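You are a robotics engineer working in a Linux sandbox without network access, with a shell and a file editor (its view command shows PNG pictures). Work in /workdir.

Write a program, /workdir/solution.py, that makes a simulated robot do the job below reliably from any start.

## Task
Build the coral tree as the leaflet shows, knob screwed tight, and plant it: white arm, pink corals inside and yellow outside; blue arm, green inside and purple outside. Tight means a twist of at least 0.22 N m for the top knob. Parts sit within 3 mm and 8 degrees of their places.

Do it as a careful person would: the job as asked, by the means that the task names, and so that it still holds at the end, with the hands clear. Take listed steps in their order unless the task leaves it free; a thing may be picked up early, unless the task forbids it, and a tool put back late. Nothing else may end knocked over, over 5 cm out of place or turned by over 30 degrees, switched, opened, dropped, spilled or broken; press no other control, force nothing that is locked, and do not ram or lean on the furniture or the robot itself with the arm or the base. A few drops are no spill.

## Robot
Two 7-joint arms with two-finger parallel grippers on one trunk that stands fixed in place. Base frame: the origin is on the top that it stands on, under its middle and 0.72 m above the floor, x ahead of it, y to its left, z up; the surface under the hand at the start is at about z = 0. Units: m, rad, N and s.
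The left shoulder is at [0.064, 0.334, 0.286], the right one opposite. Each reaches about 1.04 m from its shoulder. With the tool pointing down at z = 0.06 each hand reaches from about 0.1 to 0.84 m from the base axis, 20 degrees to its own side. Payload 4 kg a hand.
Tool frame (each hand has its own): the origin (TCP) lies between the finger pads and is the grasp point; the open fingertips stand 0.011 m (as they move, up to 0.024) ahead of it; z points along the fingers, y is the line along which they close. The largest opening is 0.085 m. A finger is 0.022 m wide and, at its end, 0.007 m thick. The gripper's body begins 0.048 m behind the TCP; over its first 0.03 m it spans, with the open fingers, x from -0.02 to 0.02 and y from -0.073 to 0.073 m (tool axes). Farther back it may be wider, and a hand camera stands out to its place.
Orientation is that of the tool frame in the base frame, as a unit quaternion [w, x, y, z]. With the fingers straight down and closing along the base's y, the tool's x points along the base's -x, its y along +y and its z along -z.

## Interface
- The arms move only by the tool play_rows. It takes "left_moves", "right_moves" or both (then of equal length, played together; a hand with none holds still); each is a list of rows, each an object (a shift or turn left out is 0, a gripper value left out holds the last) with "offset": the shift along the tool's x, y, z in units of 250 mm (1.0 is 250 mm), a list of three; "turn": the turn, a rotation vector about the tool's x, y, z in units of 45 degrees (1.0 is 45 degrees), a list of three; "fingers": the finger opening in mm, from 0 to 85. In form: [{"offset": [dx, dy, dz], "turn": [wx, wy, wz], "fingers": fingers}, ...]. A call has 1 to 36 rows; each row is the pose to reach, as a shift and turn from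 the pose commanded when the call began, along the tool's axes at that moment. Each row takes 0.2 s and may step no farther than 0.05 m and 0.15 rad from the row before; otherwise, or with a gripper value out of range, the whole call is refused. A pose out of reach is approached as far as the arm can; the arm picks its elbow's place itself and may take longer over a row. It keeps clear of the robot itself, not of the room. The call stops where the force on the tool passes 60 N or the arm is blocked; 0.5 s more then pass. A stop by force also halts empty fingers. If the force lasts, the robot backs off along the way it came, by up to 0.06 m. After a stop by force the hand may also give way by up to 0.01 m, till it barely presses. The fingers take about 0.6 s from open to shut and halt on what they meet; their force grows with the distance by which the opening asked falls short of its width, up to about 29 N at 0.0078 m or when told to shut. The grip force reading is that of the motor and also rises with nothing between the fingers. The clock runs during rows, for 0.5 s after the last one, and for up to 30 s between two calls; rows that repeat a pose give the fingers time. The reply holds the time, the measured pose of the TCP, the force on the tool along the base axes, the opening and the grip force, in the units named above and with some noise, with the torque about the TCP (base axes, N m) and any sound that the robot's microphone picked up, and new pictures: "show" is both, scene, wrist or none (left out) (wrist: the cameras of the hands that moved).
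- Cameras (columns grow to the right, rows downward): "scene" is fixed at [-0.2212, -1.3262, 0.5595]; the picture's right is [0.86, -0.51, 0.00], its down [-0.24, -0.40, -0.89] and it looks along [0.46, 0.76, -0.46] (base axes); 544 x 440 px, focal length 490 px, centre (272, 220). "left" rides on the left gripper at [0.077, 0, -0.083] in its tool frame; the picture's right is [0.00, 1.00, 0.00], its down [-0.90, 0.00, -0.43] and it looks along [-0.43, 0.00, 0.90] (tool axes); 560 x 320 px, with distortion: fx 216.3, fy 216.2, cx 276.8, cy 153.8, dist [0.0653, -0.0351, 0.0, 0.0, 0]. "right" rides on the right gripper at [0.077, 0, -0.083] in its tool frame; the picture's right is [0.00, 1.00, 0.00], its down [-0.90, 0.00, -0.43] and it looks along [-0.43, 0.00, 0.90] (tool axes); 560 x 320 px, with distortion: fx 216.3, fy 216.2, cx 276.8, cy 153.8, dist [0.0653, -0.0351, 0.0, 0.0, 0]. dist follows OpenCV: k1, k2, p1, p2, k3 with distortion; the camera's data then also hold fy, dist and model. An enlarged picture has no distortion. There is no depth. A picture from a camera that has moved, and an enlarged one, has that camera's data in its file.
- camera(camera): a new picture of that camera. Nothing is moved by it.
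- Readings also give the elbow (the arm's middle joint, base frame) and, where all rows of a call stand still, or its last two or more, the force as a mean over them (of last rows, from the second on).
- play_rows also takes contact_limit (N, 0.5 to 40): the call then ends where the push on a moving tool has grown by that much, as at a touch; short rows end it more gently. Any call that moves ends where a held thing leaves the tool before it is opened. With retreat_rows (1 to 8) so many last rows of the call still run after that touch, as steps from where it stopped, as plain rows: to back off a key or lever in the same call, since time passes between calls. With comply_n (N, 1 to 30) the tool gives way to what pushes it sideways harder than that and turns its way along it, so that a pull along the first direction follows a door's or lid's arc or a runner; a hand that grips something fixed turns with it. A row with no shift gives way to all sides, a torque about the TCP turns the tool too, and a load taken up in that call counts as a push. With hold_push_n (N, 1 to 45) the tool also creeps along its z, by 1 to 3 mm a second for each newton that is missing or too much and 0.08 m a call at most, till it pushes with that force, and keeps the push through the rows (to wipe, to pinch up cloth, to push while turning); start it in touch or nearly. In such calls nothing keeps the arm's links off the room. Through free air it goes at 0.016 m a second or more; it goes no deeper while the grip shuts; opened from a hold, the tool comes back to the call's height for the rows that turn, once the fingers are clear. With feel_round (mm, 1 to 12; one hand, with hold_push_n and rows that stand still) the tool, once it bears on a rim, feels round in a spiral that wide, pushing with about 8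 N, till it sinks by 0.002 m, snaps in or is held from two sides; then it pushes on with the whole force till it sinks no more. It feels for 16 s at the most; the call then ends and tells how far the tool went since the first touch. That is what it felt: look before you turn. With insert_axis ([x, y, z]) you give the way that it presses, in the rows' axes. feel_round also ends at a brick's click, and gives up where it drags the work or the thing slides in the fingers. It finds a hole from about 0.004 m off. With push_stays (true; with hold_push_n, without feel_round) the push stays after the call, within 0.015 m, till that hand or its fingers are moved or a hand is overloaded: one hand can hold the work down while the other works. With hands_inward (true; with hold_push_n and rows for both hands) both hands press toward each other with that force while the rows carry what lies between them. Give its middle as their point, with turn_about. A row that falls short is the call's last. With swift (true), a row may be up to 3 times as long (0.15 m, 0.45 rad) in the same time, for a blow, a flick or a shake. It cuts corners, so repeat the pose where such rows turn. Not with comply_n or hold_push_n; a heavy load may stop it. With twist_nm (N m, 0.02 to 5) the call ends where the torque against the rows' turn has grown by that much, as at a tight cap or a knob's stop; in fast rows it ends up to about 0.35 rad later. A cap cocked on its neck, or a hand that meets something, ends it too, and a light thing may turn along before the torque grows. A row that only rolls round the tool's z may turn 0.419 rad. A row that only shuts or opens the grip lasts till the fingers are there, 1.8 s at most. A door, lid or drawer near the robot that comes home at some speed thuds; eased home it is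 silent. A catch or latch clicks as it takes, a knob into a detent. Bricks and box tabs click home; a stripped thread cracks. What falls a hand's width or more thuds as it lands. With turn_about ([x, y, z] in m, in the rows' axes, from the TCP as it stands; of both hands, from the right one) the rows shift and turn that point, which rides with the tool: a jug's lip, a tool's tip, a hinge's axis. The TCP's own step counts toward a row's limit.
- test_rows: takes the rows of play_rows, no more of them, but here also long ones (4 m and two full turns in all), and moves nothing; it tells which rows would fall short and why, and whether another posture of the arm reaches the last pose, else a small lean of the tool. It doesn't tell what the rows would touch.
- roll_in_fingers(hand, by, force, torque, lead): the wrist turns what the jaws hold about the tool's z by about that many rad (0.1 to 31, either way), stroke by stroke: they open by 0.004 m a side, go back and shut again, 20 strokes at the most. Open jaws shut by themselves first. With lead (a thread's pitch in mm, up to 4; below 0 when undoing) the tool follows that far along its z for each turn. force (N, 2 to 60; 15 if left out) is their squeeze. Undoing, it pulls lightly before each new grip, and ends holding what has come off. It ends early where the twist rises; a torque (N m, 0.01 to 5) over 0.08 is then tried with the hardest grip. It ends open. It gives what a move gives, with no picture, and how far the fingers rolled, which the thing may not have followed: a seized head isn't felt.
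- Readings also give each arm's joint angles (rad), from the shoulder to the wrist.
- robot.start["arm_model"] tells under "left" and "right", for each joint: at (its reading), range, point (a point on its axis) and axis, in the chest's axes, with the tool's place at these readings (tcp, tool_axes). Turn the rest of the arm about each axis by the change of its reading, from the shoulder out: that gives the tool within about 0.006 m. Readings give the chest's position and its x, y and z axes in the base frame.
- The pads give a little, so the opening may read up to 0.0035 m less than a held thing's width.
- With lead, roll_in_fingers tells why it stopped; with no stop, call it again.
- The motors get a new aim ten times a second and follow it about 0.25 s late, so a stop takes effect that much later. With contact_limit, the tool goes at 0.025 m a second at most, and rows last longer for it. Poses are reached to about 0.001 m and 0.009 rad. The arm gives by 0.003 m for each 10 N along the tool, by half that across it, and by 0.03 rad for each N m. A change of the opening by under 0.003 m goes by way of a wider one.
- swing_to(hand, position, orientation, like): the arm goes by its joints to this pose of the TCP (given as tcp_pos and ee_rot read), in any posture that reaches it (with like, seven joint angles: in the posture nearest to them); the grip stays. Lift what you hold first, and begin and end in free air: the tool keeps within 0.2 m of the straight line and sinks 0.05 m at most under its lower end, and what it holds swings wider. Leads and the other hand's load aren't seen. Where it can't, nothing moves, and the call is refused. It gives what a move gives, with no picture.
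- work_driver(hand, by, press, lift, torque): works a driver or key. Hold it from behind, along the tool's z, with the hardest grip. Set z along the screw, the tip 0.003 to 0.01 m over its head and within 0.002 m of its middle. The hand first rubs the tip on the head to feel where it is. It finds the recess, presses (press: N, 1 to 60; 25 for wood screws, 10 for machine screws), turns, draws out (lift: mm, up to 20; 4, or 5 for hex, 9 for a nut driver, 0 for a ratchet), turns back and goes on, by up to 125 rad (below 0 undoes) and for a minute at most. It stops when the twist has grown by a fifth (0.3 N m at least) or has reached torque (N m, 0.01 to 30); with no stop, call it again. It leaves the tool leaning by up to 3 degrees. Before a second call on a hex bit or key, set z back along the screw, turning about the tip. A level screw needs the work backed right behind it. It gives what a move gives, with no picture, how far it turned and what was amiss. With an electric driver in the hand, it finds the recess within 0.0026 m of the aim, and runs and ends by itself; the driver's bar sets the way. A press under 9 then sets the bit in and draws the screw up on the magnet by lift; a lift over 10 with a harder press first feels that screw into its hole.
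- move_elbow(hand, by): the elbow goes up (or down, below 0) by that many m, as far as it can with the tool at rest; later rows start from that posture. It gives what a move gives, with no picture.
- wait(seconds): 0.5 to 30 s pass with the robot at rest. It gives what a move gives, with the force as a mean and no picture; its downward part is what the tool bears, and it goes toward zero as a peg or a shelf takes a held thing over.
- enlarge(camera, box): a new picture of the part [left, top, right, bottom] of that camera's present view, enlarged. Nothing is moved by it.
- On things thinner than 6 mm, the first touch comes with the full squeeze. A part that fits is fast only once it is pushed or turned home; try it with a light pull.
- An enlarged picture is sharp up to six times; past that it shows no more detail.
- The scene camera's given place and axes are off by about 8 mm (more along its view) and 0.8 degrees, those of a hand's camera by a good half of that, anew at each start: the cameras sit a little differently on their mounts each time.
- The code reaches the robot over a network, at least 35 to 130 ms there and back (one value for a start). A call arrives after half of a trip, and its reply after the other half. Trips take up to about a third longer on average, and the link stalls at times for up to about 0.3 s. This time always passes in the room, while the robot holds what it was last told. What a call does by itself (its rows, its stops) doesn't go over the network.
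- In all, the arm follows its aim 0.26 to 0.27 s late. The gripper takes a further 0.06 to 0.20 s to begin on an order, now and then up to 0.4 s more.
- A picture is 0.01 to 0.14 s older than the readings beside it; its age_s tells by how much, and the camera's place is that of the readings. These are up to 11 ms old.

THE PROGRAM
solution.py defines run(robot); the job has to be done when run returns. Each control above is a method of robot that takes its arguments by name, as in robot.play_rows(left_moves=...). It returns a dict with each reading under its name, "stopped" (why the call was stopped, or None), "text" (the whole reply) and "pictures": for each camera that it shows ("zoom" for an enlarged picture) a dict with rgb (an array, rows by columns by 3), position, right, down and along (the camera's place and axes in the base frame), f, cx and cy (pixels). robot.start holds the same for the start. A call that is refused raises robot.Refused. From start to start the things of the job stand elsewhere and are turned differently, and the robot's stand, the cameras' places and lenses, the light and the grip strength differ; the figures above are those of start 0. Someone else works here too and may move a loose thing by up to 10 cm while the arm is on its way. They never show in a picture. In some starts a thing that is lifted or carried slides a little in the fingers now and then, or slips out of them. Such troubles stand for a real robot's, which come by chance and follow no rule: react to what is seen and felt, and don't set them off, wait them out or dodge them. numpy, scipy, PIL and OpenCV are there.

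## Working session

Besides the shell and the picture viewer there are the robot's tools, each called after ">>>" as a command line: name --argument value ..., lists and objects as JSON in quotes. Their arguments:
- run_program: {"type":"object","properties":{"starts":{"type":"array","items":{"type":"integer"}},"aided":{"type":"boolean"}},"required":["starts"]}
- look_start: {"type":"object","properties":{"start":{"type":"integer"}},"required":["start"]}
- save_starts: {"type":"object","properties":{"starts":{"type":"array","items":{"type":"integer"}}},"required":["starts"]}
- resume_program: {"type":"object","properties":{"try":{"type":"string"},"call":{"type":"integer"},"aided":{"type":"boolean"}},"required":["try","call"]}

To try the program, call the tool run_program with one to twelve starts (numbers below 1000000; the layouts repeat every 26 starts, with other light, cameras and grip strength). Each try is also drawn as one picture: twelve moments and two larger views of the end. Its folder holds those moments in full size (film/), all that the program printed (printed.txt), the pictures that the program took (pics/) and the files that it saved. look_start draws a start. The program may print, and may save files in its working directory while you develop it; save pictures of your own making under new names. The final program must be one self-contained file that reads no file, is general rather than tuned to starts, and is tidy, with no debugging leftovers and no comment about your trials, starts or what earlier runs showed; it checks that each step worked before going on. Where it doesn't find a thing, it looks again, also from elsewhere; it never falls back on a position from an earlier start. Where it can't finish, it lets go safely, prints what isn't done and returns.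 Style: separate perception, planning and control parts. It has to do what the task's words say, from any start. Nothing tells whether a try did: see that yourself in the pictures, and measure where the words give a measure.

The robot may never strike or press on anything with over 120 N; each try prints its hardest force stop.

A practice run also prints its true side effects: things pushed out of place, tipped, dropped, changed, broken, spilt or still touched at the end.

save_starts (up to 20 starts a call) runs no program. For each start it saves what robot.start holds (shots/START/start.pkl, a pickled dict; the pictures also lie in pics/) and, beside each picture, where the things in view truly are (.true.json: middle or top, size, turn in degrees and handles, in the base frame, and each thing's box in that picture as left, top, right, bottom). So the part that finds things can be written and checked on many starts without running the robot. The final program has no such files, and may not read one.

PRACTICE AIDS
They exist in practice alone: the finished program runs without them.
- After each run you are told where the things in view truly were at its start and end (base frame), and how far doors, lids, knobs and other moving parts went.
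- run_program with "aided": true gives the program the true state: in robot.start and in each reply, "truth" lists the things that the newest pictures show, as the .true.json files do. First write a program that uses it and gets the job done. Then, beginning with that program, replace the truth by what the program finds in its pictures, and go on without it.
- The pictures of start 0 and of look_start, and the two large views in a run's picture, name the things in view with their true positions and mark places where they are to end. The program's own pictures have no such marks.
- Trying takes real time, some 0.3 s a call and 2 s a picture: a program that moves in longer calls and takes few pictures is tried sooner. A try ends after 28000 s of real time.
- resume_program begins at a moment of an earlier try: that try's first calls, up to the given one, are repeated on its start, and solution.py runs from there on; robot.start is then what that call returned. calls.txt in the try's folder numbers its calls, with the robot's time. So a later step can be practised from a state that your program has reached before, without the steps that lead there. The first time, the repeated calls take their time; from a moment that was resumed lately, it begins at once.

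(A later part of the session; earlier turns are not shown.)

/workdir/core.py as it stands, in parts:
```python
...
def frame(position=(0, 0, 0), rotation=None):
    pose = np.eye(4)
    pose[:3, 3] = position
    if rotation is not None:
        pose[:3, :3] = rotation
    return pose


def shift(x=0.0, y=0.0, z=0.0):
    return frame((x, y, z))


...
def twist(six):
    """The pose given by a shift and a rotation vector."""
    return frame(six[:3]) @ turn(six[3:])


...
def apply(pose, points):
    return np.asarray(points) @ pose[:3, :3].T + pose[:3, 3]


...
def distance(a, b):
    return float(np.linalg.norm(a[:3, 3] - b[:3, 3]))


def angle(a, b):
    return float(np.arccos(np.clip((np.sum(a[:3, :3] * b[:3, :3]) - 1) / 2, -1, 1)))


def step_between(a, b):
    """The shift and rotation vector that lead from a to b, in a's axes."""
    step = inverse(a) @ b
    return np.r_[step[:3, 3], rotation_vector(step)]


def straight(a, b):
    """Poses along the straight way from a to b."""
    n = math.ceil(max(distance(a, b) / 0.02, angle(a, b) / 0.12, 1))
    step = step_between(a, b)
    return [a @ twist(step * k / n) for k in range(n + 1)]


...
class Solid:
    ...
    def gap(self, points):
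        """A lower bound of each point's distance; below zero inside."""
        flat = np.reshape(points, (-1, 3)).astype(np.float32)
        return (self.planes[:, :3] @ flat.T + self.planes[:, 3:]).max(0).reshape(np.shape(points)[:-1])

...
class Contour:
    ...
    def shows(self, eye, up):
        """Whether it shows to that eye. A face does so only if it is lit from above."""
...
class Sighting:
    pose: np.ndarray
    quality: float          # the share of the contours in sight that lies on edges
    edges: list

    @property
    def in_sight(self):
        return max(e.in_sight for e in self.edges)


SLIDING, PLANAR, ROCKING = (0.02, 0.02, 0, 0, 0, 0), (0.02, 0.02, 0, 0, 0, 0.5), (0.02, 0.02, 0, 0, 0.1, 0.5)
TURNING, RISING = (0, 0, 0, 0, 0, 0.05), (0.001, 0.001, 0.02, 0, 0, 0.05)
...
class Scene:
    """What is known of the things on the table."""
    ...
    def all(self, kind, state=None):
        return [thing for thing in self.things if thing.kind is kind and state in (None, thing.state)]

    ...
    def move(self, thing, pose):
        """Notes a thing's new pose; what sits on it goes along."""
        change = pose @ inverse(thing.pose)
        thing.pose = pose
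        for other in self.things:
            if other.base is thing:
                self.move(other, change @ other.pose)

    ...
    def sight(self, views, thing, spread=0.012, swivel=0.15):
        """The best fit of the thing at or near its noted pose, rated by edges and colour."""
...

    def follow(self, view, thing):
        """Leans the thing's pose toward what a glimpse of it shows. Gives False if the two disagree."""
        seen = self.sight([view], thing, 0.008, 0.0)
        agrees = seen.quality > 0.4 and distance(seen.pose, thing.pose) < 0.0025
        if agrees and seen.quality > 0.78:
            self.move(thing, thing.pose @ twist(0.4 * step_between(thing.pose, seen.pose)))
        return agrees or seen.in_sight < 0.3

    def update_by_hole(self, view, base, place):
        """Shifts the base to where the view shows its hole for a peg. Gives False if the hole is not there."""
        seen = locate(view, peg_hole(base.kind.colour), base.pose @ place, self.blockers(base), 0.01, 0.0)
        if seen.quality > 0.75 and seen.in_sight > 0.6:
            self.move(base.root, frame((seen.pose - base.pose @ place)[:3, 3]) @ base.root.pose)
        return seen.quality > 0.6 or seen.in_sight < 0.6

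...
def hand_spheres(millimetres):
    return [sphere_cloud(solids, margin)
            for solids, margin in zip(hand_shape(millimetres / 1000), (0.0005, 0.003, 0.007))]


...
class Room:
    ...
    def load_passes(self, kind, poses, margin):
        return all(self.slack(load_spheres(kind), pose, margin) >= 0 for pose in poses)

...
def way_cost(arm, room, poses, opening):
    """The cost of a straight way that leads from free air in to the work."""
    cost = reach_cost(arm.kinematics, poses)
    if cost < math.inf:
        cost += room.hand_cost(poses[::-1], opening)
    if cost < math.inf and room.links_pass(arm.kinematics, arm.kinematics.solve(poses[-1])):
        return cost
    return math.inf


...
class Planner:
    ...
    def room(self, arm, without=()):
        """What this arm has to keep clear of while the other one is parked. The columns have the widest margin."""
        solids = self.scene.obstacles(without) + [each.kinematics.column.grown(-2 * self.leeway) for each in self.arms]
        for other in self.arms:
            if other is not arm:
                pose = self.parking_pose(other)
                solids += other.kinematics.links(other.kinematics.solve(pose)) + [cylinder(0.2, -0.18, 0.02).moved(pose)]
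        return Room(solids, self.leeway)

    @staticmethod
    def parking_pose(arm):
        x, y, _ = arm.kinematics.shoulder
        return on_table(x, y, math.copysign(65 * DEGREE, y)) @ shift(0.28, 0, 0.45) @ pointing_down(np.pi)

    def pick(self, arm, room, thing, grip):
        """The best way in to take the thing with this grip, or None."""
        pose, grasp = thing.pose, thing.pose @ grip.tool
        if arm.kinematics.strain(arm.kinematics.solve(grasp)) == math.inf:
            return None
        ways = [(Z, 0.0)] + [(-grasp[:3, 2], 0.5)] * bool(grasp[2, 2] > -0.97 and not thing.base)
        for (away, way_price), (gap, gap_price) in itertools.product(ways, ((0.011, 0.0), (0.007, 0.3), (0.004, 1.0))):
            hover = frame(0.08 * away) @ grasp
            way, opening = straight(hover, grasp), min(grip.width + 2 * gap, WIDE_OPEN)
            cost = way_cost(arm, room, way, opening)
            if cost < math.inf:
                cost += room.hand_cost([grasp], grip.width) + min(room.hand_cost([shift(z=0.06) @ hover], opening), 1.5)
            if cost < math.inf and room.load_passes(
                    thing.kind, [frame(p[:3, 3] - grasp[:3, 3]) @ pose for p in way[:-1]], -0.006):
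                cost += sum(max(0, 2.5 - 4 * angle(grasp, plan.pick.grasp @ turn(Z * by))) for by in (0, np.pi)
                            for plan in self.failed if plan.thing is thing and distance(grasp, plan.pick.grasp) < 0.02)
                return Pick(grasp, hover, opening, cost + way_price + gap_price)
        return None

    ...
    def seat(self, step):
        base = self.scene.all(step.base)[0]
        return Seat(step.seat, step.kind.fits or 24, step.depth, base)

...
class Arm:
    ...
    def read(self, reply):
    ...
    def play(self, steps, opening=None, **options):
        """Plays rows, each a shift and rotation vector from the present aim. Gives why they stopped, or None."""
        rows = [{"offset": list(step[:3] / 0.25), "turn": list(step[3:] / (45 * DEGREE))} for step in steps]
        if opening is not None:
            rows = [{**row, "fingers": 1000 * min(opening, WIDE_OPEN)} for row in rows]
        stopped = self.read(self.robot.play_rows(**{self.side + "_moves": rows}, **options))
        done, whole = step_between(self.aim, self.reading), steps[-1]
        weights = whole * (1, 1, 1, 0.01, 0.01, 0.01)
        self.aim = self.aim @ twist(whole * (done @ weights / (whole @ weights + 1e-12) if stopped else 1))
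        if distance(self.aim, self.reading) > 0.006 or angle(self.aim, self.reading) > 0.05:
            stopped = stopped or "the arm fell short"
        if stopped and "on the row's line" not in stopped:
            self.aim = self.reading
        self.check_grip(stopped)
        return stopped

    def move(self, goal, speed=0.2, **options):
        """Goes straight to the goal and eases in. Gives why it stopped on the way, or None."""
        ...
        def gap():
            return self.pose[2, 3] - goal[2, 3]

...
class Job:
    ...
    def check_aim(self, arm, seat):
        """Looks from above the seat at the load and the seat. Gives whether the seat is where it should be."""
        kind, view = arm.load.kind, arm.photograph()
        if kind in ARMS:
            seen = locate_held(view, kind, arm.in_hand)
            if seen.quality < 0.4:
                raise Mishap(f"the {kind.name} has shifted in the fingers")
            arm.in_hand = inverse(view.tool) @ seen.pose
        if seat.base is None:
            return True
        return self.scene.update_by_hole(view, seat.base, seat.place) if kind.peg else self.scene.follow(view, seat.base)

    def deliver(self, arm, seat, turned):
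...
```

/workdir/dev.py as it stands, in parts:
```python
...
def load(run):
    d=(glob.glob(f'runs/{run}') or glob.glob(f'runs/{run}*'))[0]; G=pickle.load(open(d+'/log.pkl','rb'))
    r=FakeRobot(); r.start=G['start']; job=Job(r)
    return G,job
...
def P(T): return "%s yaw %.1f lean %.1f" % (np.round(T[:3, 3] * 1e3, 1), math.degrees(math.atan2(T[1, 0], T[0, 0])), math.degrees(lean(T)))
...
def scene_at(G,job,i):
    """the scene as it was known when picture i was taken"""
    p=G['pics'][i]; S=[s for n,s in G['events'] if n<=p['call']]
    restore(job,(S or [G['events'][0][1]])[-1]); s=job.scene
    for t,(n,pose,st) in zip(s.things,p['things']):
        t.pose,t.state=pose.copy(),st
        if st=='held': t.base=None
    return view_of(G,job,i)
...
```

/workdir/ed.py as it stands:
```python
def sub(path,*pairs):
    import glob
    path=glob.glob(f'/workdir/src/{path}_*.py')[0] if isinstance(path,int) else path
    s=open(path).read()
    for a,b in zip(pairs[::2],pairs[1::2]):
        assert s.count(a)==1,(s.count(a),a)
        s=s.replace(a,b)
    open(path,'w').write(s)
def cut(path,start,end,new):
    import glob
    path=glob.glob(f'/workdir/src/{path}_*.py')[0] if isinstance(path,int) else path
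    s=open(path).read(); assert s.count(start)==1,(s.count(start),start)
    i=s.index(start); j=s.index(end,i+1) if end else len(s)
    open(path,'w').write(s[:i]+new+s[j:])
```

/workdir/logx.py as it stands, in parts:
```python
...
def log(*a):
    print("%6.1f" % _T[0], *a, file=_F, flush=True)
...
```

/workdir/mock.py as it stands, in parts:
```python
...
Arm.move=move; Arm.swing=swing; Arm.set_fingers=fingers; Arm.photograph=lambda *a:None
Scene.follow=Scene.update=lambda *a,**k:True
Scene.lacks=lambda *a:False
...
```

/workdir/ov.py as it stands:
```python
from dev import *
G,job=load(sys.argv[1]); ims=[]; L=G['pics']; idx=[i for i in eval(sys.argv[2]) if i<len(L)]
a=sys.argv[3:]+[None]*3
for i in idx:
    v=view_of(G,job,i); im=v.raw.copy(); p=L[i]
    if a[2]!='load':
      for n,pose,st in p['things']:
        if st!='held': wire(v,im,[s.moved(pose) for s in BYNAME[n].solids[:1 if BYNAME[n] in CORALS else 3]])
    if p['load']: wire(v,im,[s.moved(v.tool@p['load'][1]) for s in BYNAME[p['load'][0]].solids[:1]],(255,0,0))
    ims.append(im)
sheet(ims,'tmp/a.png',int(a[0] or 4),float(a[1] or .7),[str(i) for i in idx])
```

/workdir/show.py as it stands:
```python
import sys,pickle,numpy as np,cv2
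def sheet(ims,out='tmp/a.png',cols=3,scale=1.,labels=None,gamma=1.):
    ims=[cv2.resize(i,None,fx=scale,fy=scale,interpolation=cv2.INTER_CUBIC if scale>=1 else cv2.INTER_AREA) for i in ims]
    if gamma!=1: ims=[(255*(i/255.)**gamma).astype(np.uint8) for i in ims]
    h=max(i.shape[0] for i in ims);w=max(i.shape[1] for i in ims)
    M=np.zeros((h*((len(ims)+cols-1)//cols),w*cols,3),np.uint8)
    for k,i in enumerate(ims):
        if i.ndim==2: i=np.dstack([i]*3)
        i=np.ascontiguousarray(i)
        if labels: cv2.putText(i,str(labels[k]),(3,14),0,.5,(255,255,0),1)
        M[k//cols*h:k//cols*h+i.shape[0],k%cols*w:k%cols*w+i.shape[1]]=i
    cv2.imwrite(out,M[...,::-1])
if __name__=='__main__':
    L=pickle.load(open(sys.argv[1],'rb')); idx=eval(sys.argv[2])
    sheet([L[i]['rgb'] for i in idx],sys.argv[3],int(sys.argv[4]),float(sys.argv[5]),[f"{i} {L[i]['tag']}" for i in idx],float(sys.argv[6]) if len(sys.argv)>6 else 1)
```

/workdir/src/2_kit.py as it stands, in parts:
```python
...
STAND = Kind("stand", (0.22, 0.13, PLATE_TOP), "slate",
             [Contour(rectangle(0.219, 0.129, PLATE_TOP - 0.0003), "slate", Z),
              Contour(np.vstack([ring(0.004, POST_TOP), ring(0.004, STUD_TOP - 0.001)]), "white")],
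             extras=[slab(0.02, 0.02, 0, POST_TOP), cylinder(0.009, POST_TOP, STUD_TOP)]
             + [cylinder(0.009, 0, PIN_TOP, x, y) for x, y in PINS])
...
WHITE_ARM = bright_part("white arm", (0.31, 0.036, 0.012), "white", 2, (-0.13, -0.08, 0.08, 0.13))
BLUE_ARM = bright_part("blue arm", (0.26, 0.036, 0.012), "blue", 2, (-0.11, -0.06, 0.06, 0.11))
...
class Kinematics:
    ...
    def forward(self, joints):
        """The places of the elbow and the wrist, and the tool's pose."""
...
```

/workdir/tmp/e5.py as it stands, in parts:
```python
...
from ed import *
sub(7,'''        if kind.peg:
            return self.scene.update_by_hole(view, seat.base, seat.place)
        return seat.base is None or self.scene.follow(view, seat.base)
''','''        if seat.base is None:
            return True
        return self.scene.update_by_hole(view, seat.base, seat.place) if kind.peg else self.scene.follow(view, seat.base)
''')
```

```bash
cd /workdir && cat > seg.sh <<'EOF'
#!/bin/bash
# seg.sh RUN T0 T1 [width]
awk -v a=$2 -v b=$3 '$1+0>=a && $1+0<=b' runs/$1/log.txt | sed -e 's/  */ /g' -e 's/\[ /[/g' -e 's/ \]/]/g' -e "s/'contact_limit'/cl/" | cut -c1-${4:-220}
EOF
chmod +x seg.sh; ./seg.sh 031_start233 540 576
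```

```text
 540.9 pic 41 attempt/deliver/check_aim bias [0.23 -0.19 0.73 -0.69 0.54 0.39]
 540.9 seen blue arm locate_held q 0.90 sight 0.46 col 1.00 d [-0.24 0. -0.13] tool [-0.2 0. 0.18] rot [0. -0.17 0.]
 540.9 seen stand sight1 q 0.92 sight 0.32 col 0.91 d [1.33 -0.81 0.] tool [1.3 0.8 -0.28] rot [0.05 0. 0.23]
 542.1 play 2 #260 r [323.3 -521.4 246.6] yaw -0.2 lean 167.7 err [-0.1 0.5 -0.3] F [-0.6 -0.3 -1.5] M [0.01 -0.04 0.] op 35.9 q [-0.53 0.24 0.01 1.81 0.11 1.28 0.49] 
 543.7 play 5 {cl: 8} #261 r [323.7 -521.7 223.8] yaw -0.2 lean 167.7 err [0.3 0.2 -0.1] F [-0.5 -0.5 -2.3] M [0. -0.03 0.] op 35.9 q [-0.53 0.27 0.01 1.85 0.11 1.21 0.48] 
 548.1 play 19 {cl: 8} #262 r [323.5 -522.6 185.9] yaw -0.2 lean 167.7 err [0.1 -0.7 0.] F [0.2 0.6 -2.3] M [0.02 -0.03 -0.04] op 35.9 q [-0.53 0.33 0.01 1.92 0.12 1.09 0.47] 
 549.7 play 5 {cl: 8} #263 r [323.5 -522. 162.8] yaw -0.2 lean 167.7 err [0.1 -0.1 -0.1] F [0. -0.3 -2.1] M [0.01 -0.06 0.02] op 35.9 q [-0.52 0.37 0.01 1.95 0.12 1.01 0.46] 
 551.5 play 6 {cl: 8} #264 r [323.1 -521.9 151.4] yaw -0.2 lean 167.7 err [-0.3 0. 0.2] F [-0.5 -0.5 -2.1] M [0. -0.08 0.03] op 35.9 q [-0.52 0.39 0.01 1.97 0.12 0.98 0.45] 
 552.6 play 1 #265 r [323. -522. 151.3] yaw -0.2 lean 167.7 err [-0.4 -0.1 0.1] F [1.1 -1.1 0.1] M [-0.03 0. -0.02] op 48.5 q [-0.52 0.39 0.01 1.97 0.12 0.97 0.45] 
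 554.0 play 4 #266 r [323.4 -522.2 170.9] yaw -0.2 lean 167.7 err [0. -0.3 -0.3] F [0.2 -0.4 -0.8] M [0.01 -0.05 0.] op 48.5 q [-0.52 0.35 0.01 1.94 0.12 1.04 0.46] 
 555.4 play 4 #267 r [323.4 -521.6 247.4] yaw -0.2 lean 167.9 err [0. 0.3 0.2] F [0.2 -0.2 -0.1] M [-0.03 0. 0.03] op 48.5 q [-0.52 0.24 0.01 1.81 0.11 1.27 0.49] 
 555.4 FETCH short collar right tilt -30 off -0 gap 11 cost 1.83 (pick 0.33) from [314.5 -682.8 0.] yaw 61.2 lean 0.0 to [290.3 -521.9 136.] yaw 89.9 lean 0.0
 556.8 play 1 #268 r [323.3 -521.5 247.3] yaw -0.2 lean 167.8 err [-0.1 0.4 0.1] F [-0.4 0.3 -0.5] M [0.03 0.02 0.] op 52.5 q [-0.52 0.24 0.01 1.81 0.11 1.27 0.49] 
 559.4 swing #269 r [319.7 -686.2 110.3] yaw -28.5 lean 150.0 err [-0.2 -0.4 -0.6] F [-0.3 -0.8 0.1] M [0. -0.02 -0.01] op 52.5 q [-0.83 0.88 0.01 1.29 0.16 1.48 0.28] 
 560.4 pic 42 attempt/_fetch/fetch bias [0.53 -0.04 0.52 -0.73 -0.81 0.61]
 560.4 seen short collar sight1 q 0.95 sight 1.00 col 1.00 d [0.77 -0.03 0.] tool [0.6 -0.34 -0.34] rot [-0.21 -0. -0.36]
 561.5 play 2 #272 r [320.2 -685.8 110.5] yaw -28.4 lean 150.1 err [-0.5 -0. -0.4] F [-0.5 -0.2 0.6] M [-0.01 -0.01 -0.01] op 52.5 q [-0.83 0.88 0.01 1.29 0.16 1.48 0.28] 
 565.5 play 17 {cl: 5} #273 r [320.7 -686. 31.1] yaw -28.4 lean 150.1 err [-0. -0.2 0.2] F [0.2 0.1 0.1] M [0.04 0.01 0.03] op 52.5 q [-0.82 1. 0.01 1.32 0.15 1.32 0.26] 
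 566.5 pic 43 attempt/_fetch/fetch bias [0.42 -0.25 0.71 -0.58 -0.97 0.83]
 566.5 seen short collar is_at_hand q 0.66 sight 1.00 col 0.87 d [-0.35 -0.1 0.] tool [-0.22 0.26 0.13] rot [-0.25 -0. -0.44]
 568.4 play 1 #276 r [321. -685.8 31.6] yaw -28.6 lean 150.1 err [0.4 0.3 0.5] F [0.3 0.4 -0.3] M [-0.01 0.04 0.01] op 30.2 q [-0.82 1. 0.02 1.32 0.16 1.32 0.25] 
 569.5 play 3 #277 r [321.4 -686.1 51.3] yaw -28.6 lean 150.1 err [0.7 -0.2 0.4] F [0.3 0.4 0.] M [0. -0.01 0.02] op 30.2 q [-0.82 0.97 0.02 1.31 0.15 1.36 0.26] 
 570.7 play 3 #278 r [320.2 -686.1 111.2] yaw -28.6 lean 150.1 err [-0.5 -0.2 0.3] F [-0.6 -0.5 -0.7] M [0.01 0.01 -0.03] op 30.2 q [-0.82 0.88 0.02 1.29 0.15 1.48 0.28] 
 573.1 swing #279 r [296. -521.7 291.6] yaw -0.3 lean 150.0 err [-0.7 0.2 -0.] F [0.1 0.9 -1.2] M [0.04 -0.01 -0.02] op 30.2 q [-0.46 0.35 0. 1.62 0.23 1.65 0.41] 
 574.3 play 3 #280 r [296.3 -521.5 251.3] yaw -0.2 lean 150.0 err [-0.4 0.4 -0.3] F [0.2 0.6 -0.7] M [0.03 0. 0.] op 30.2 q [-0.46 0.4 0. 1.69 0.22 1.53 0.39] 
 575.4 pic 44 attempt/deliver/check_aim bias [0.44 -0.32 0.46 -0.7 0.4 0.19]
 575.4 seen stand sight1 q 0.93 sight 0.42 col 0.60 d [-3.01 -0.61 0.] tool [-2.61 0.62 1.51] rot [0.9 0. 1.56]
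```

```bash
cd /workdir && python ov.py 031_start233 "range(41,45)" 2 1.0 && python - <<'EOF'
from dev import *
G,job=load('031_start233')
for i in (41,42,43,44):
    v=scene_at(G,job,i); s=job.scene
    for k in (STAND,WHITE_ARM,BLUE_ARM):
        t=s.all(k)[0]; x=s.sight([v],t,.008,.05); print(i,k.name,round(x.quality,2),round(x.in_sight,2),P(x.pose),'|',P(t.pose))
scene_at(G,job,42); a=job.arms[0]; s=job.scene
q0=np.array([-0.52,0.24,0.01,1.81,0.11,1.27,0.49]); q1=np.array([-0.83,0.88,0.01,1.29,0.16,1.48,0.28]); q2=np.array([-0.82,1.,0.01,1.32,0.15,1.32,0.26]);q3=np.array([-0.46,0.35,0.,1.62,0.23,1.65,0.41])
for A,B in ((q0,q1),(q1,q2),(q1,q3)):
  for q in np.linspace(A,B,8):
    T=a.kinematics.forward(q)[2]; sp=np.vstack(hand_spheres(52)); c=apply(T,sp[:,:3])
    print((T[:3,3]*1e3).round(),[(t.kind.name,round(1e3*min((x.gap(c)-sp[:,3]).min() for x in t.solids))) for t in s.things if t.kind in (STAND,WHITE_ARM,BLUE_ARM)])
EOF
```

```text
41 stand 0.92 0.32 [ 291.1 -522.3    0. ] yaw 89.7 lean 0.0 | [ 289.7 -521.5    0. ] yaw 90.0 lean 0.0
41 white arm 0.89 0.69 [ 289.6 -522.    62. ] yaw -90.3 lean 0.0 | [ 289.7 -521.5   62. ] yaw -90.0 lean 0.0
41 blue arm 0.88 0.62 [ 290.  -521.1  219.8] yaw -0.2 lean 0.1 | [ 289.9 -521.5  219.8] yaw -0.2 lean 0.1
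42 stand 0.87 0.4 [ 291.  -523.1    0. ] yaw 89.9 lean 0.0 | [ 290.3 -521.9    0. ] yaw 89.9 lean 0.0
42 white arm 0.59 0.5 [ 290.  -521.7   62. ] yaw -90.3 lean 0.0 | [ 290.3 -521.9   62. ] yaw -90.1 lean 0.0
42 blue arm 0.0 0.0 [ 290.3 -521.9  124. ] yaw -0.1 lean 0.0 | [ 290.3 -521.9  124. ] yaw -0.1 lean 0.0
43 stand 0.79 0.33 [ 290.8 -522.1    0. ] yaw 90.2 lean 0.0 | [ 290.3 -521.9    0. ] yaw 89.9 lean 0.0
43 white arm 0.0 0.0 [ 290.3 -521.9   62. ] yaw -90.1 lean 0.0 | [ 290.3 -521.9   62. ] yaw -90.1 lean 0.0
43 blue arm 0.0 0.0 [ 290.3 -521.9  124. ] yaw -0.1 lean 0.0 | [ 290.3 -521.9  124. ] yaw -0.1 lean 0.0
44 stand 0.93 0.42 [ 287.2 -522.5    0. ] yaw 88.1 lean 0.0 | [ 290.3 -521.9    0. ] yaw 89.9 lean 0.0
44 white arm 0.91 0.78 [ 286.7 -522.    62. ] yaw -91.9 lean 0.0 | [ 290.3 -521.9   62. ] yaw -90.1 lean 0.0
44 blue arm 0.95 0.4 [ 287.1 -522.2  124. ] yaw -3.1 lean 0.0 | [ 290.3 -521.9  124. ] yaw -0.1 lean 0.0
[ 324. -522.  247.] [('stand', 39), ('blue arm', 88), ('white arm', 150)]
[ 331. -547.  234.] [('stand', 30), ('blue arm', 75), ('white arm', 137)]
[ 335. -572.  219.] [('stand', 29), ('blue arm', 60), ('white arm', 122)]
[ 337. -597.  202.] [('stand', 39), ('blue arm', 43), ('white arm', 104)]
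[ 336. -621.  182.] [('stand', 46), ('blue arm', 38), ('white arm', 84)]
[ 332. -644.  160.] [('stand', 64), ('blue arm', 43), ('white arm', 62)]
[ 324. -667.  136.] [('stand', 79), ('blue arm', 56), ('white arm', 38)]
[ 314. -687.  110.] [('stand', 57), ('blue arm', 80), ('white arm', 15)]
[ 314. -687.  110.] [('stand', 57), ('blue arm', 80), ('white arm', 15)]
[ 316. -687.   99.] [('stand', 52), ('blue arm', 80), ('white arm', 9)]
[ 317. -687.   87.] [('stand', 47), ('blue arm', 80), ('white arm', 4)]
[ 319. -687.   76.] [('stand', 40), ('blue arm', 79), ('white arm', 5)]
[ 320. -687.   64.] [('stand', 29), ('blue arm', 79), ('white arm', 9)]
[ 321. -686.   53.] [('stand', 21), ('blue arm', 78), ('white arm', 12)]
[ 322. -685.   42.] [('stand', 16), ('blue arm', 77), ('white arm', 12)]
[ 323. -684.   30.] [('stand', 12), ('blue arm', 77), ('white arm', 13)]
[ 314. -687.  110.] [('stand', 57), ('blue arm', 80), ('white arm', 15)]
[ 321. -665.  141.] [('stand', 76), ('blue arm', 54), ('white arm', 43)]
[ 324. -641.  171.] [('stand', 58), ('blue arm', 46), ('white arm', 73)]
[ 324. -617.  199.] [('stand', 44), ('blue arm', 43), ('white arm', 101)]
[ 320. -593.  225.] [('stand', 32), ('blue arm', 65), ('white arm', 127)]
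[ 314. -569.  249.] [('stand', 40), ('blue arm', 89), ('white arm', 151)]
[ 305. -546.  271.] [('stand', 62), ('blue arm', 111), ('white arm', 173)]
[ 293. -524.  292.] [('stand', 83), ('blue arm', 132), ('white arm', 194)]
```

View /workdir/tmp/a.png

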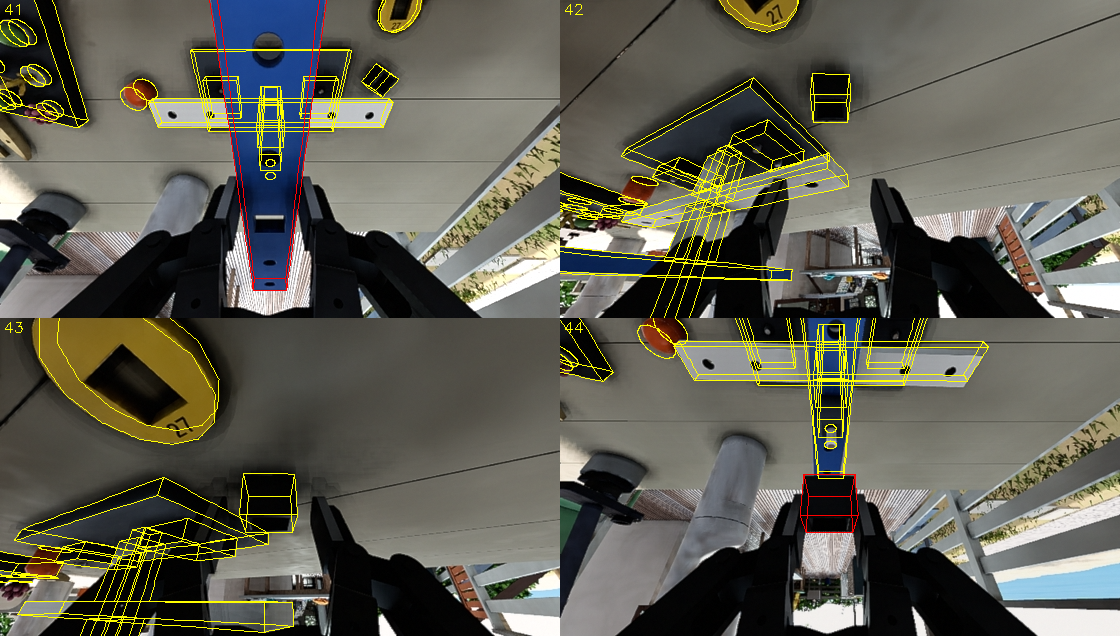

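```bash
cd /workdir && sed -n 20,177p src/1_geometry.py; cat t41.py
```

```text
X, Y, Z = np.eye(3)
DEGREE = np.pi / 180


def frame(position=(0, 0, 0), rotation=None):
    pose = np.eye(4)
    pose[:3, 3] = position
    if rotation is not None:
        pose[:3, :3] = rotation
    return pose


def shift(x=0.0, y=0.0, z=0.0):
    return frame((x, y, z))


def turn(vector):
    return frame(rotation=cv2.Rodrigues(np.asarray(vector, float))[0])


def twist(six):
    """The pose given by a shift and a rotation vector."""
    return frame(six[:3]) @ turn(six[3:])


def on_table(x, y, yaw=0.0, z=0.0):
    return twist((x, y, z, 0, 0, yaw))


def inverse(pose):
    return frame(-pose[:3, 3] @ pose[:3, :3], pose[:3, :3].T)


def apply(pose, points):
    return np.asarray(points) @ pose[:3, :3].T + pose[:3, 3]


def rotation_vector(pose):
    return Rotation.from_matrix(pose[:3, :3]).as_rotvec()


def distance(a, b):
    return float(np.linalg.norm(a[:3, 3] - b[:3, 3]))


def angle(a, b):
    return float(np.arccos(np.clip((np.sum(a[:3, :3] * b[:3, :3]) - 1) / 2, -1, 1)))


def step_between(a, b):
    """The shift and rotation vector that lead from a to b, in a's axes."""
    step = inverse(a) @ b
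    return np.r_[step[:3, 3], rotation_vector(step)]


def straight(a, b):
    """Poses along the straight way from a to b."""
    n = math.ceil(max(distance(a, b) / 0.02, angle(a, b) / 0.12, 1))
    step = step_between(a, b)
    return [a @ twist(step * k / n) for k in range(n + 1)]


def pointing_down(yaw, tilt=0.0):
    """Tool axes with the fingers down; a positive tilt brings the camera over the fingertips."""
    return turn(Z * yaw) @ turn(Y * (np.pi + tilt))


def ring(radius, z, x=0.0, y=0.0, corners=24):
    a = np.arange(corners) * 2 * np.pi / corners
    return np.c_[x + radius * np.cos(a), y + radius * np.sin(a), np.full(corners, z)]


def rectangle(length, width, z):
    return np.array([(a * length / 2, b * width / 2, z) for a, b in ((1, 1), (-1, 1), (-1, -1), (1, -1))])


def ball(centre, radius):
    k = np.arange(160) + 0.5
    z = 1 - k / 80
    flat = np.sqrt(1 - z * z)
    return np.add(centre, radius * np.c_[flat * np.cos(2.39996 * k), flat * np.sin(2.39996 * k), z])


class Solid:
    """A box or an upright cylinder, kept as ten planes so that many are tested at once."""

    NORMALS = np.vstack([ring(1, 0, corners=8), Z, -Z])

    def __init__(self, pose, size, is_round=False):
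        self.pose, self.size, self.is_round = pose, np.array(size, float), is_round
        reach = np.abs(self.NORMALS) @ self.size / 2
        if is_round:
            reach[:8] = self.size[0] / 2
        normals = self.NORMALS @ pose[:3, :3].T
        self.planes = np.c_[normals, -reach - normals @ pose[:3, 3]].astype(np.float32)
        half = np.abs(pose[:3, :3]) @ self.size / 2
        self.low, self.high = pose[:3, 3] - half, pose[:3, 3] + half

    def moved(self, pose):
        return Solid(pose @ self.pose, self.size, self.is_round)

    def grown(self, margin):
        return Solid(self.pose, self.size + 2 * margin, self.is_round)

    def corners(self):
        shape = ring(0.5, 0, corners=12) if self.is_round else rectangle(1, 1, 0)
        return apply(self.pose, np.vstack([shape - Z / 2, shape + Z / 2]) * self.size)

    def gap(self, points):
        """A lower bound of each point's distance; below zero inside."""
        flat = np.reshape(points, (-1, 3)).astype(np.float32)
        return (self.planes[:, :3] @ flat.T + self.planes[:, 3:]).max(0).reshape(np.shape(points)[:-1])

    def spheres(self, largest=0.010):
        """Rows of (x, y, z, radius) that fill the solid and mark its corners."""
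        radius = min(largest, self.size.min() / 2)
        room = self.size / 2 - radius
        axes = [np.linspace(-r, r, int(np.ceil(2 * r / (1.6 * radius) - 1e-6)) + 1) for r in room]
        centres = np.array(list(itertools.product(*axes)))
        if self.is_round:
            out = np.linalg.norm(centres[:, :2], axis=1, keepdims=True)
            centres[:, :2] *= np.minimum(1, room[0] / (out + 1e-9))
        return np.vstack([np.insert(apply(self.pose, centres), 3, radius, axis=1),
                          np.insert(self.corners(), 3, 0, axis=1)])


def block(xs, ys, zs):
    spans = np.array([xs, ys, zs], float)
    return Solid(frame(spans.mean(1)), np.ptp(spans, axis=1))


def slab(length, width, foot, top, x=0.0, y=0.0, is_round=False):
    return Solid(shift(x, y, (foot + top) / 2), (length, width, top - foot), is_round)


def cylinder(diameter, foot, top, x=0.0, y=0.0):
    return slab(diameter, diameter, foot, top, x, y, is_round=True)


def rod(start, end, diameter):
    along = np.subtract(end, start)
    axes = Rotation.align_vectors([along], [Z])[0].as_matrix()
    return Solid(frame(start + along / 2, axes), (diameter, diameter, np.linalg.norm(along)), is_round=True)


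def hidden(eye, points, solids, margin=0.0):
    """For each point, whether one of the solids, grown by the margin, stands between it and the eye."""
    if not solids or not len(points):
        return np.zeros(len(points), bool)
    planes = np.array([s.planes for s in solids], float)
    at_eye = (planes[..., :3] @ eye + planes[..., 3] - margin)[..., None]
    slope = planes[..., :3] @ (points - eye).T + 1e-12
    crossing = -at_eye / slope
    enter = np.where(slope < 0, crossing, 0).max(1)
    leave = np.where(slope > 0, crossing, 1).min(1)
    return (np.maximum(enter, 0) < np.minimum(leave, 0.985)).any(0)

from mock import *
import mock as M
rng=np.random.default_rng(int(sys.argv[1])); N=int(sys.argv[2])
f0=Job.fetch; SN=[]
def fetch(j,p):
    SN.append((snap(j),j.scene.things.index(p.thing))); return f0(j,p)
for n in sys.argv[3:]:
  job=mock(n); sc=job.scene; SN.clear(); OUT.clear(); Job.fetch=fetch; t0=time.time()
  for t in sc.things:
    if not t.base: sc.move(t,t.pose@on_table(*rng.normal(size=2)*.0008,rng.normal()*.006))
  try:
    job.lookout.survey=lambda:None; job.build(); [job.pilot.park(a) for a in job.arms]; assert not job.planner.open_steps()
  except Exception as e: OUT.append('FAIL %r'%e)
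  print(n,'full cpu %.0f'%(time.time()-t0),' | '.join(o for o in OUT if 'FAIL' in o or float(o.split(' c')[-1])>4.5),flush=True)
  Job.fetch=f0; S=[s for s in SN if 'coral' not in s[0]['things'][s[1]][0]]
  for trial in range(N):
    s,k=S[rng.integers(len(S) if trial%2 else 3)]; job=mock(n); restore(job,s); sc=job.scene; t=sc.things[k]
    room=Room(sc.obstacles([t])[1:]+sc.fixtures,0)
    for _ in range(200):
        a=rng.uniform(0,6.28); pose=frame(rng.uniform(.05,.1)*np.array([np.cos(a),np.sin(a),0]))@t.pose
        if Room([x for x in sc.obstacles([t])[1:] if x not in sc.unknown]+[a.kinematics.column.grown(-.0115) for a in job.arms],0).slack(load_spheres(t.kind),pose)>.002: break
    else: continue
    sc.settle(t,pose); OUT.clear(); t0=time.time(); before=snap(job)
    try:
        while t.state!='fitted':
            job.attempt(job.planner.open_steps()[0]); assert len(OUT)<14
    except Exception as e: OUT.append('FAIL %r'%e); pickle.dump(before,open(f'tmp/fail_{n}_{trial}.pkl','wb'))
    print(n,trial,t.kind.name,(pose[:2,3]*1e3).round(),'cpu %.0f'%(time.time()-t0),' | '.join(OUT),flush=True)
```

```bash
cd /workdir && cat > e1.py <<'EOF'
from ed import *
sub(5,'''            if cost < math.inf and room.load_passes(
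                    thing.kind, [frame(p[:3, 3] - grasp[:3, 3]) @ pose for p in way[:-1]], -0.006):
''','''            if cost < math.inf:
''','''        for (away, way_price), (gap, gap_price) in itertools.product(ways, ((0.011, 0.0), (0.007, 0.3), (0.004, 1.0))):
''','''        ways = [(away, price + brush_price) for margin, brush_price in ((0.0015, 0.0), (-0.006, 4.0)) for away, price in ways
                if room.load_passes(thing.kind, straight(pose, frame(0.08 * away) @ pose)[1:], margin)]
        for (away, way_price), (gap, gap_price) in itertools.product(ways, ((0.011, 0.0), (0.007, 0.3), (0.004, 1.0))):
''')
cut(4,'    def follow(self','    def update_by_hole','''    def follow(self, view, thing):
        """Leans the thing's pose toward what a glimpse of it shows.

        Gives the shift that is left, which is put down to the arm that looks; or None if the two disagree.
        """
        seen = self.sight([view], thing, 0.008, 0.0)
        if seen.quality > 0.78 and distance(seen.pose, thing.pose) < 0.0045:
            self.move(thing, thing.pose @ twist(0.3 * step_between(thing.pose, seen.pose)))
            return (seen.pose - thing.pose)[:3, 3]
        agrees = seen.quality > 0.4 and distance(seen.pose, thing.pose) < 0.0025
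        return np.zeros(3) if agrees or seen.in_sight < 0.3 else None

''')
sub(7,'''        return self.scene.update_by_hole(view, seat.base, seat.place) if kind.peg else self.scene.follow(view, seat.base)
''','''        if kind.peg:
            return self.scene.update_by_hole(view, seat.base, seat.place)
        off = self.scene.follow(view, seat.base)
        if off is not None:
            arm.bias[:3] -= off * min(1.0, np.linalg.norm(off) / 0.0015)    # a small shift is mostly noise
        return off is not None
''')
sub(6,'''        if distance(self.aim, self.reading) > 0.006 or angle(self.aim, self.reading) > 0.05:
            stopped = stopped or "the arm fell short"
''','''        if not (stopped or self.is_on_aim):
            self.read(self.robot.wait(seconds=1.5))
            stopped = None if self.is_on_aim else "the arm fell short"
''','''    @staticmethod
    def biased''','''    @property
    def is_on_aim(self):
        return distance(self.aim, self.reading) < 0.006 and angle(self.aim, self.reading) < 0.05

    @staticmethod
    def biased''')
EOF
python e1.py && python build.py logx.py && python - <<'EOF'
from core import *
print([p[2,3] for p in straight(np.eye(4),shift(z=.08))], [p[2,3] for p in straight(shift(.3,.2,.024),shift(z=.08)@shift(.3,.2,.024))])
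EOF
cat logx.py
```

```text
[np.float64(0.0), np.float64(0.02), np.float64(0.04), np.float64(0.06), np.float64(0.08)] [np.float64(0.024), np.float64(0.04000000000000001), np.float64(0.05600000000000001), np.float64(0.07200000000000001), np.float64(0.08800000000000002), np.float64(0.10400000000000001)]
import pickle as _pk, time as _tm, traceback as _tb, sys as _sys
np.set_printoptions(precision=2, suppress=True, linewidth=220)
_LOG = {"pics": [], "events": []}
_F = None
_T = [0.0]
def log(*a):
    print("%6.1f" % _T[0], *a, file=_F, flush=True)
def lean(pose): return math.acos(np.clip(pose[2, 2], -1, 1))
def _p(T):
    return "%s yaw %.1f lean %.1f" % (np.round(T[:3, 3] * 1e3, 1), math.degrees(math.atan2(T[1, 0], T[0, 0])), math.degrees(lean(T)))
def _wrap(cls, name, after):
    f = getattr(cls, name)
    def g(self, *a, **k):
        t = _tm.time()
        try:
            r = f(self, *a, **k)
        except Exception as e:
            log("!!", name, repr(e)[:300]); raise
        after(self, r, a, k, _tm.time() - t)
        return r
    setattr(cls, name, g)
class _Spy:
    def __init__(s, r): s._r = r
    def __getattr__(s, n):
        f = getattr(s._r, n)
        if n in ("start", "Refused"): return f
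        def g(**k):
            try: r = f(**k)
            except s._r.Refused as e: log("!! refused:", str(e)[:400]); raise
            _Spy.n += 1; _Spy.last = r
            _T[0] = r.get("t", _T[0])
            extra = [l for l in r["text"].split("\n") if not l.startswith(("left", "right", "chest", "t:", "truth", "hardest", "stops so") + ("stopped",) * (n == "play_rows"))]
            if extra and n != "enlarge" and (n != "wait" or "heard" in str(extra)): log("   text:", extra)
            return r
        return g
_Spy.n = 0
def _state(a):
    return "#%d %s %s err %s F %s M %s op %.1f q %s" % (_Spy.n, a.side[0], _p(a.pose), np.round((a.reading - a.aim)[:3, 3] * 1e3, 1), np.array(_Spy.last[a.side + "_force"]), a.torque, a.opening * 1e3, a.joints)
_wrap(Arm, "play", lambda a, r, x, k, t: log("  play", len(x[0]), k or "", _state(a), r or ""))
_wrap(Arm, "swing", lambda a, r, x, k, t: log("  swing", _state(a), "" if r else "!! REFUSED %s" % x[0]))
def _pic(a, v, x, k, t):
    p = dict(_Spy.last["pictures"]["zoom"]); v.number = len(_LOG["pics"])
    p.update(hand=a.side, opening=a.opening, joints=a.joints, truth=_Spy.last.get("truth"), call=_Spy.n, error=a.camera.error.copy(), gains=a.camera.gains,
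             tag="/".join(f.name for f in _tb.extract_stack()[-6:-2] if f.name != "g")[-28:],
             things=[(t.kind.name, t.pose.copy(), t.state) for t in _JOB[0].scene.things], load=a.load and (a.load.kind.name, a.in_hand.copy()))
    _LOG["pics"].append(p); log("  pic", v.number, p["tag"], "bias", a.bias * 1e3)
_wrap(Arm, "photograph", _pic)
_JOB = []
_wrap(Job, "__init__", lambda j, *a: _JOB.append(j))
_wrap(Scene, "candidates", lambda s, r, a, k, t: log("candidates", a[1].name, "%.1fs" % t, [(round(float(x.quality), 2), _p(x.pose)[:-9]) for x in r[:4]]))
_locate = locate
def locate(view, kind, pose, blockers=(), *a, **k):
    seen = _locate(view, kind, pose, blockers, *a, **k)
    name = _sys._getframe(1).f_code.co_name
    if name in ("locate_held", "update_by_hole", "is_at_hand"): _seen(name, view, kind, pose, blockers, seen)
    return seen
_wrap(Scene, "sight", lambda s, r, a, k, t: _seen("sight%d" % len(a[0]), a[0][0], a[1].kind, a[1].pose, s.blockers(a[1]), r))
def _seen(name, view, kind, pose, blockers, seen):
        d = inverse(view.tool) @ seen.pose @ inverse(pose) @ view.tool
        m = apply(seen.pose, kind.middle) - apply(pose, kind.middle)
        log("    seen", kind.name, name, "q %.2f sight %.2f col %.2f" % (seen.quality, seen.in_sight, colour_share(view, kind, seen.pose, blockers)), "d", m * 1e3, "tool", m @ view.tool[:3, :3] * 1e3, "rot", rotation_vector(d) / DEGREE)
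_wrap(Scene, "lacks", lambda s, r, a, k, t: log("    lacks", a[1].kind.name, r, crown_shares(a[0], [a[1].pose], s.blockers(a[1]))))
_wrap(Thing, "lose", lambda s, *a: log("LOST", s.kind.name))
_wrap(Scene, "review", lambda s, *a: log("    reviewed", [(t.kind.name, _p(t.pose)[:-9]) for t in s.things if t.kind in ARMS + (STAND, TRAY)]))
_wrap(Job, "deliver", lambda *a: None)
_wrap(Job, "fetch", lambda *a: None)
_wrap(Job, "build", lambda *a: None)
_check = Arm.check_grip
def _checked(a, stopped):
    try:
        _check(a, stopped)
    except Mishap:
        log("DROP", _state(a), _Spy.last["stopped"]); raise
Arm.check_grip = _checked
def _plan(p):
    return "%s %s tilt %.0f off %.0f gap %.0f cost %.2f (pick %.2f) from %s to %s" % (p.thing.kind.name, p.arm.side, math.degrees(math.asin(p.grip.tool[2, 0])), p.grip.tool[0, 3] * 1e3, (p.pick.opening - p.grip.width) * 500, p.cost, p.pick.cost, _p(p.thing.pose), _p(p.seat.pose @ p.turned))
_f = Job.fetch
def _fetch(j, p):
    log("FETCH", _plan(p)); _LOG["events"].append((_Spy.n, _snap(j))); return _f(j, p)
Job.fetch = _fetch
def _snap(j):
    s = j.scene
    return dict(things=[(t.kind.name, t.pose.copy(), s.things.index(t.base) if t.base else None, t.state) for t in s.things], span=s.span,
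                leaflet=[(x.pose, x.size) for x in s.leaflet], unknown=[(x.pose, x.size) for x in s.unknown],
                arms=[(dict(a.camera.__dict__), a.is_parked, a.bias, a.aim) for a in j.arms])
_run = run
def run(robot):
    global _F
    _F = open("log.txt", "w"); t = _tm.time()
    _LOG["start"] = _Spy(robot).start
    try:
        _run(_Spy(robot))
    except BaseException:
        print(_tb.format_exc()[-900:]); log(_tb.format_exc())
    finally:
        _pk.dump(_LOG, open("log.pkl", "wb"))
        print("sim %.0f s, real %.0f s, %d calls, %d pictures" % (_T[0], _tm.time() - t, _Spy.n, len(_LOG["pics"])))
```

```bash
cd /workdir && cat > e1.py <<'EOF'
from ed import *
sub(5,'straight(pose, frame(0.08 * away) @ pose)[1:], margin)]','[frame(by * away) @ pose for by in np.linspace(0.02, 0.08, 5)], margin)]')
sub('mock.py','Scene.follow=Scene.update=','Scene.update=')
EOF
python e1.py && python build.py logx.py && export OMP_NUM_THREADS=1 OPENBLAS_NUM_THREADS=1 && (python t41.py 11 6 $(seq 0 12) > tmp/o1.txt & python t41.py 12 6 $(seq 13 25) > tmp/o2.txt; wait); cat tmp/o1.txt tmp/o2.txt | grep -E "full|FAIL" | cut -c1-250; cat tmp/o1.txt tmp/o2.txt | wc -l
```

```text
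Still running in the background as job /tmp/bash_jobs.1000/89f9a39a27cf (pid 12790).
```

```bash
cd /workdir && cat /tmp/bash_jobs.1000/89f9a39a27cf/stdout /tmp/bash_jobs.1000/89f9a39a27cf/stderr; python mock.py 25
```

```text
0 full cpu 35 bal*RELAY:r t-30 o6 g7 c6.3
1 full cpu 12 
2 full cpu 11 bal*RELAY:r t-30 o-6 g11 c6.0
3 full cpu 10 
4 full cpu 23 
5 full cpu 35 
6 full cpu 17 
7 full cpu 19 bal*RELAY:r t-30 o-6 g11 c7.0
8 full cpu 41 
9 full cpu 38 pin*RELAY:l t-0 o0 g11 c4.9
10 full cpu 10 
11 full cpu 39 
11 2 ballast weight [ 120. -148.] cpu 9 bal*RELAY:r t-0 o-0 g11 c3.7 | bal:l t-12 o-0 g11 c2.7 | bal:l t30 o0 g11 c1.7 | FAIL AssertionError(('unreachable', '[ 119.2 -143.    87.6] yaw -84.5 lean 150.0', array([ 1.43,  0.53,  0.  ,  2.26, -3.02,  0.1
12 full cpu 27 bal*RELAY:l t12 o2 g11 c6.8
13 full cpu 41 bal*RELAY:r t-30 o-6 g11 c5.3 | pin:l t-22 o4 g11 c5.0
14 full cpu 27 
15 full cpu 19 
16 full cpu 76 bal*RELAY:r t-30 o-6 g11 c6.6
17 full cpu 13 
18 full cpu 25 bal*RELAY:r t-45 o16 g8 c13.7
19 full cpu 30 
20 full cpu 11 
21 full cpu 27 
22 full cpu 29 
23 full cpu 40 bal*RELAY:r t-30 o6 g11 c5.3
24 full cpu 35 bal*RELAY:r t-30 o-6 g11 c5.9
25 full cpu 33 bal*RELAY:r t-30 o-6 g11 c6.2
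182
25 cpu 33 sim 539 bal:r t-30 o0 g11 c2.7 | bal*RELAY:r t-30 o-6 g11 c6.2 | bal:l t-22 o0 g11 c3.3 | lon:r t-48 o-0 g11 c2.2 | whi:r t-22 o50 g11 c1.5 | lon:r t-48 o-0 g11 c1.2 | blu:r t-12 o33 g11 c0.9 | sho:r t-30 o-0 g11 c2.4 | num:r t-0 o0 g11 c0.3 | top*RELAY:r t22 o2 g11 c1.4 | top:r t-0 o0 g11 c0.2 | pin:r t-12 o-3 g11 c1.4 | pin:r t-12 o-3 g11 c1.1 | yel:r t-12 o-0 g11 c0.8 | yel:r t-0 o-0 g11 c0.8 | gre:r t-0 o-0 g11 c0.4 | gre:r t-0 o0 g11 c0.5 | pur:r t-0 o-0 g11 c0.5 | pur:r t-0 o-0 g11 c0.4
```

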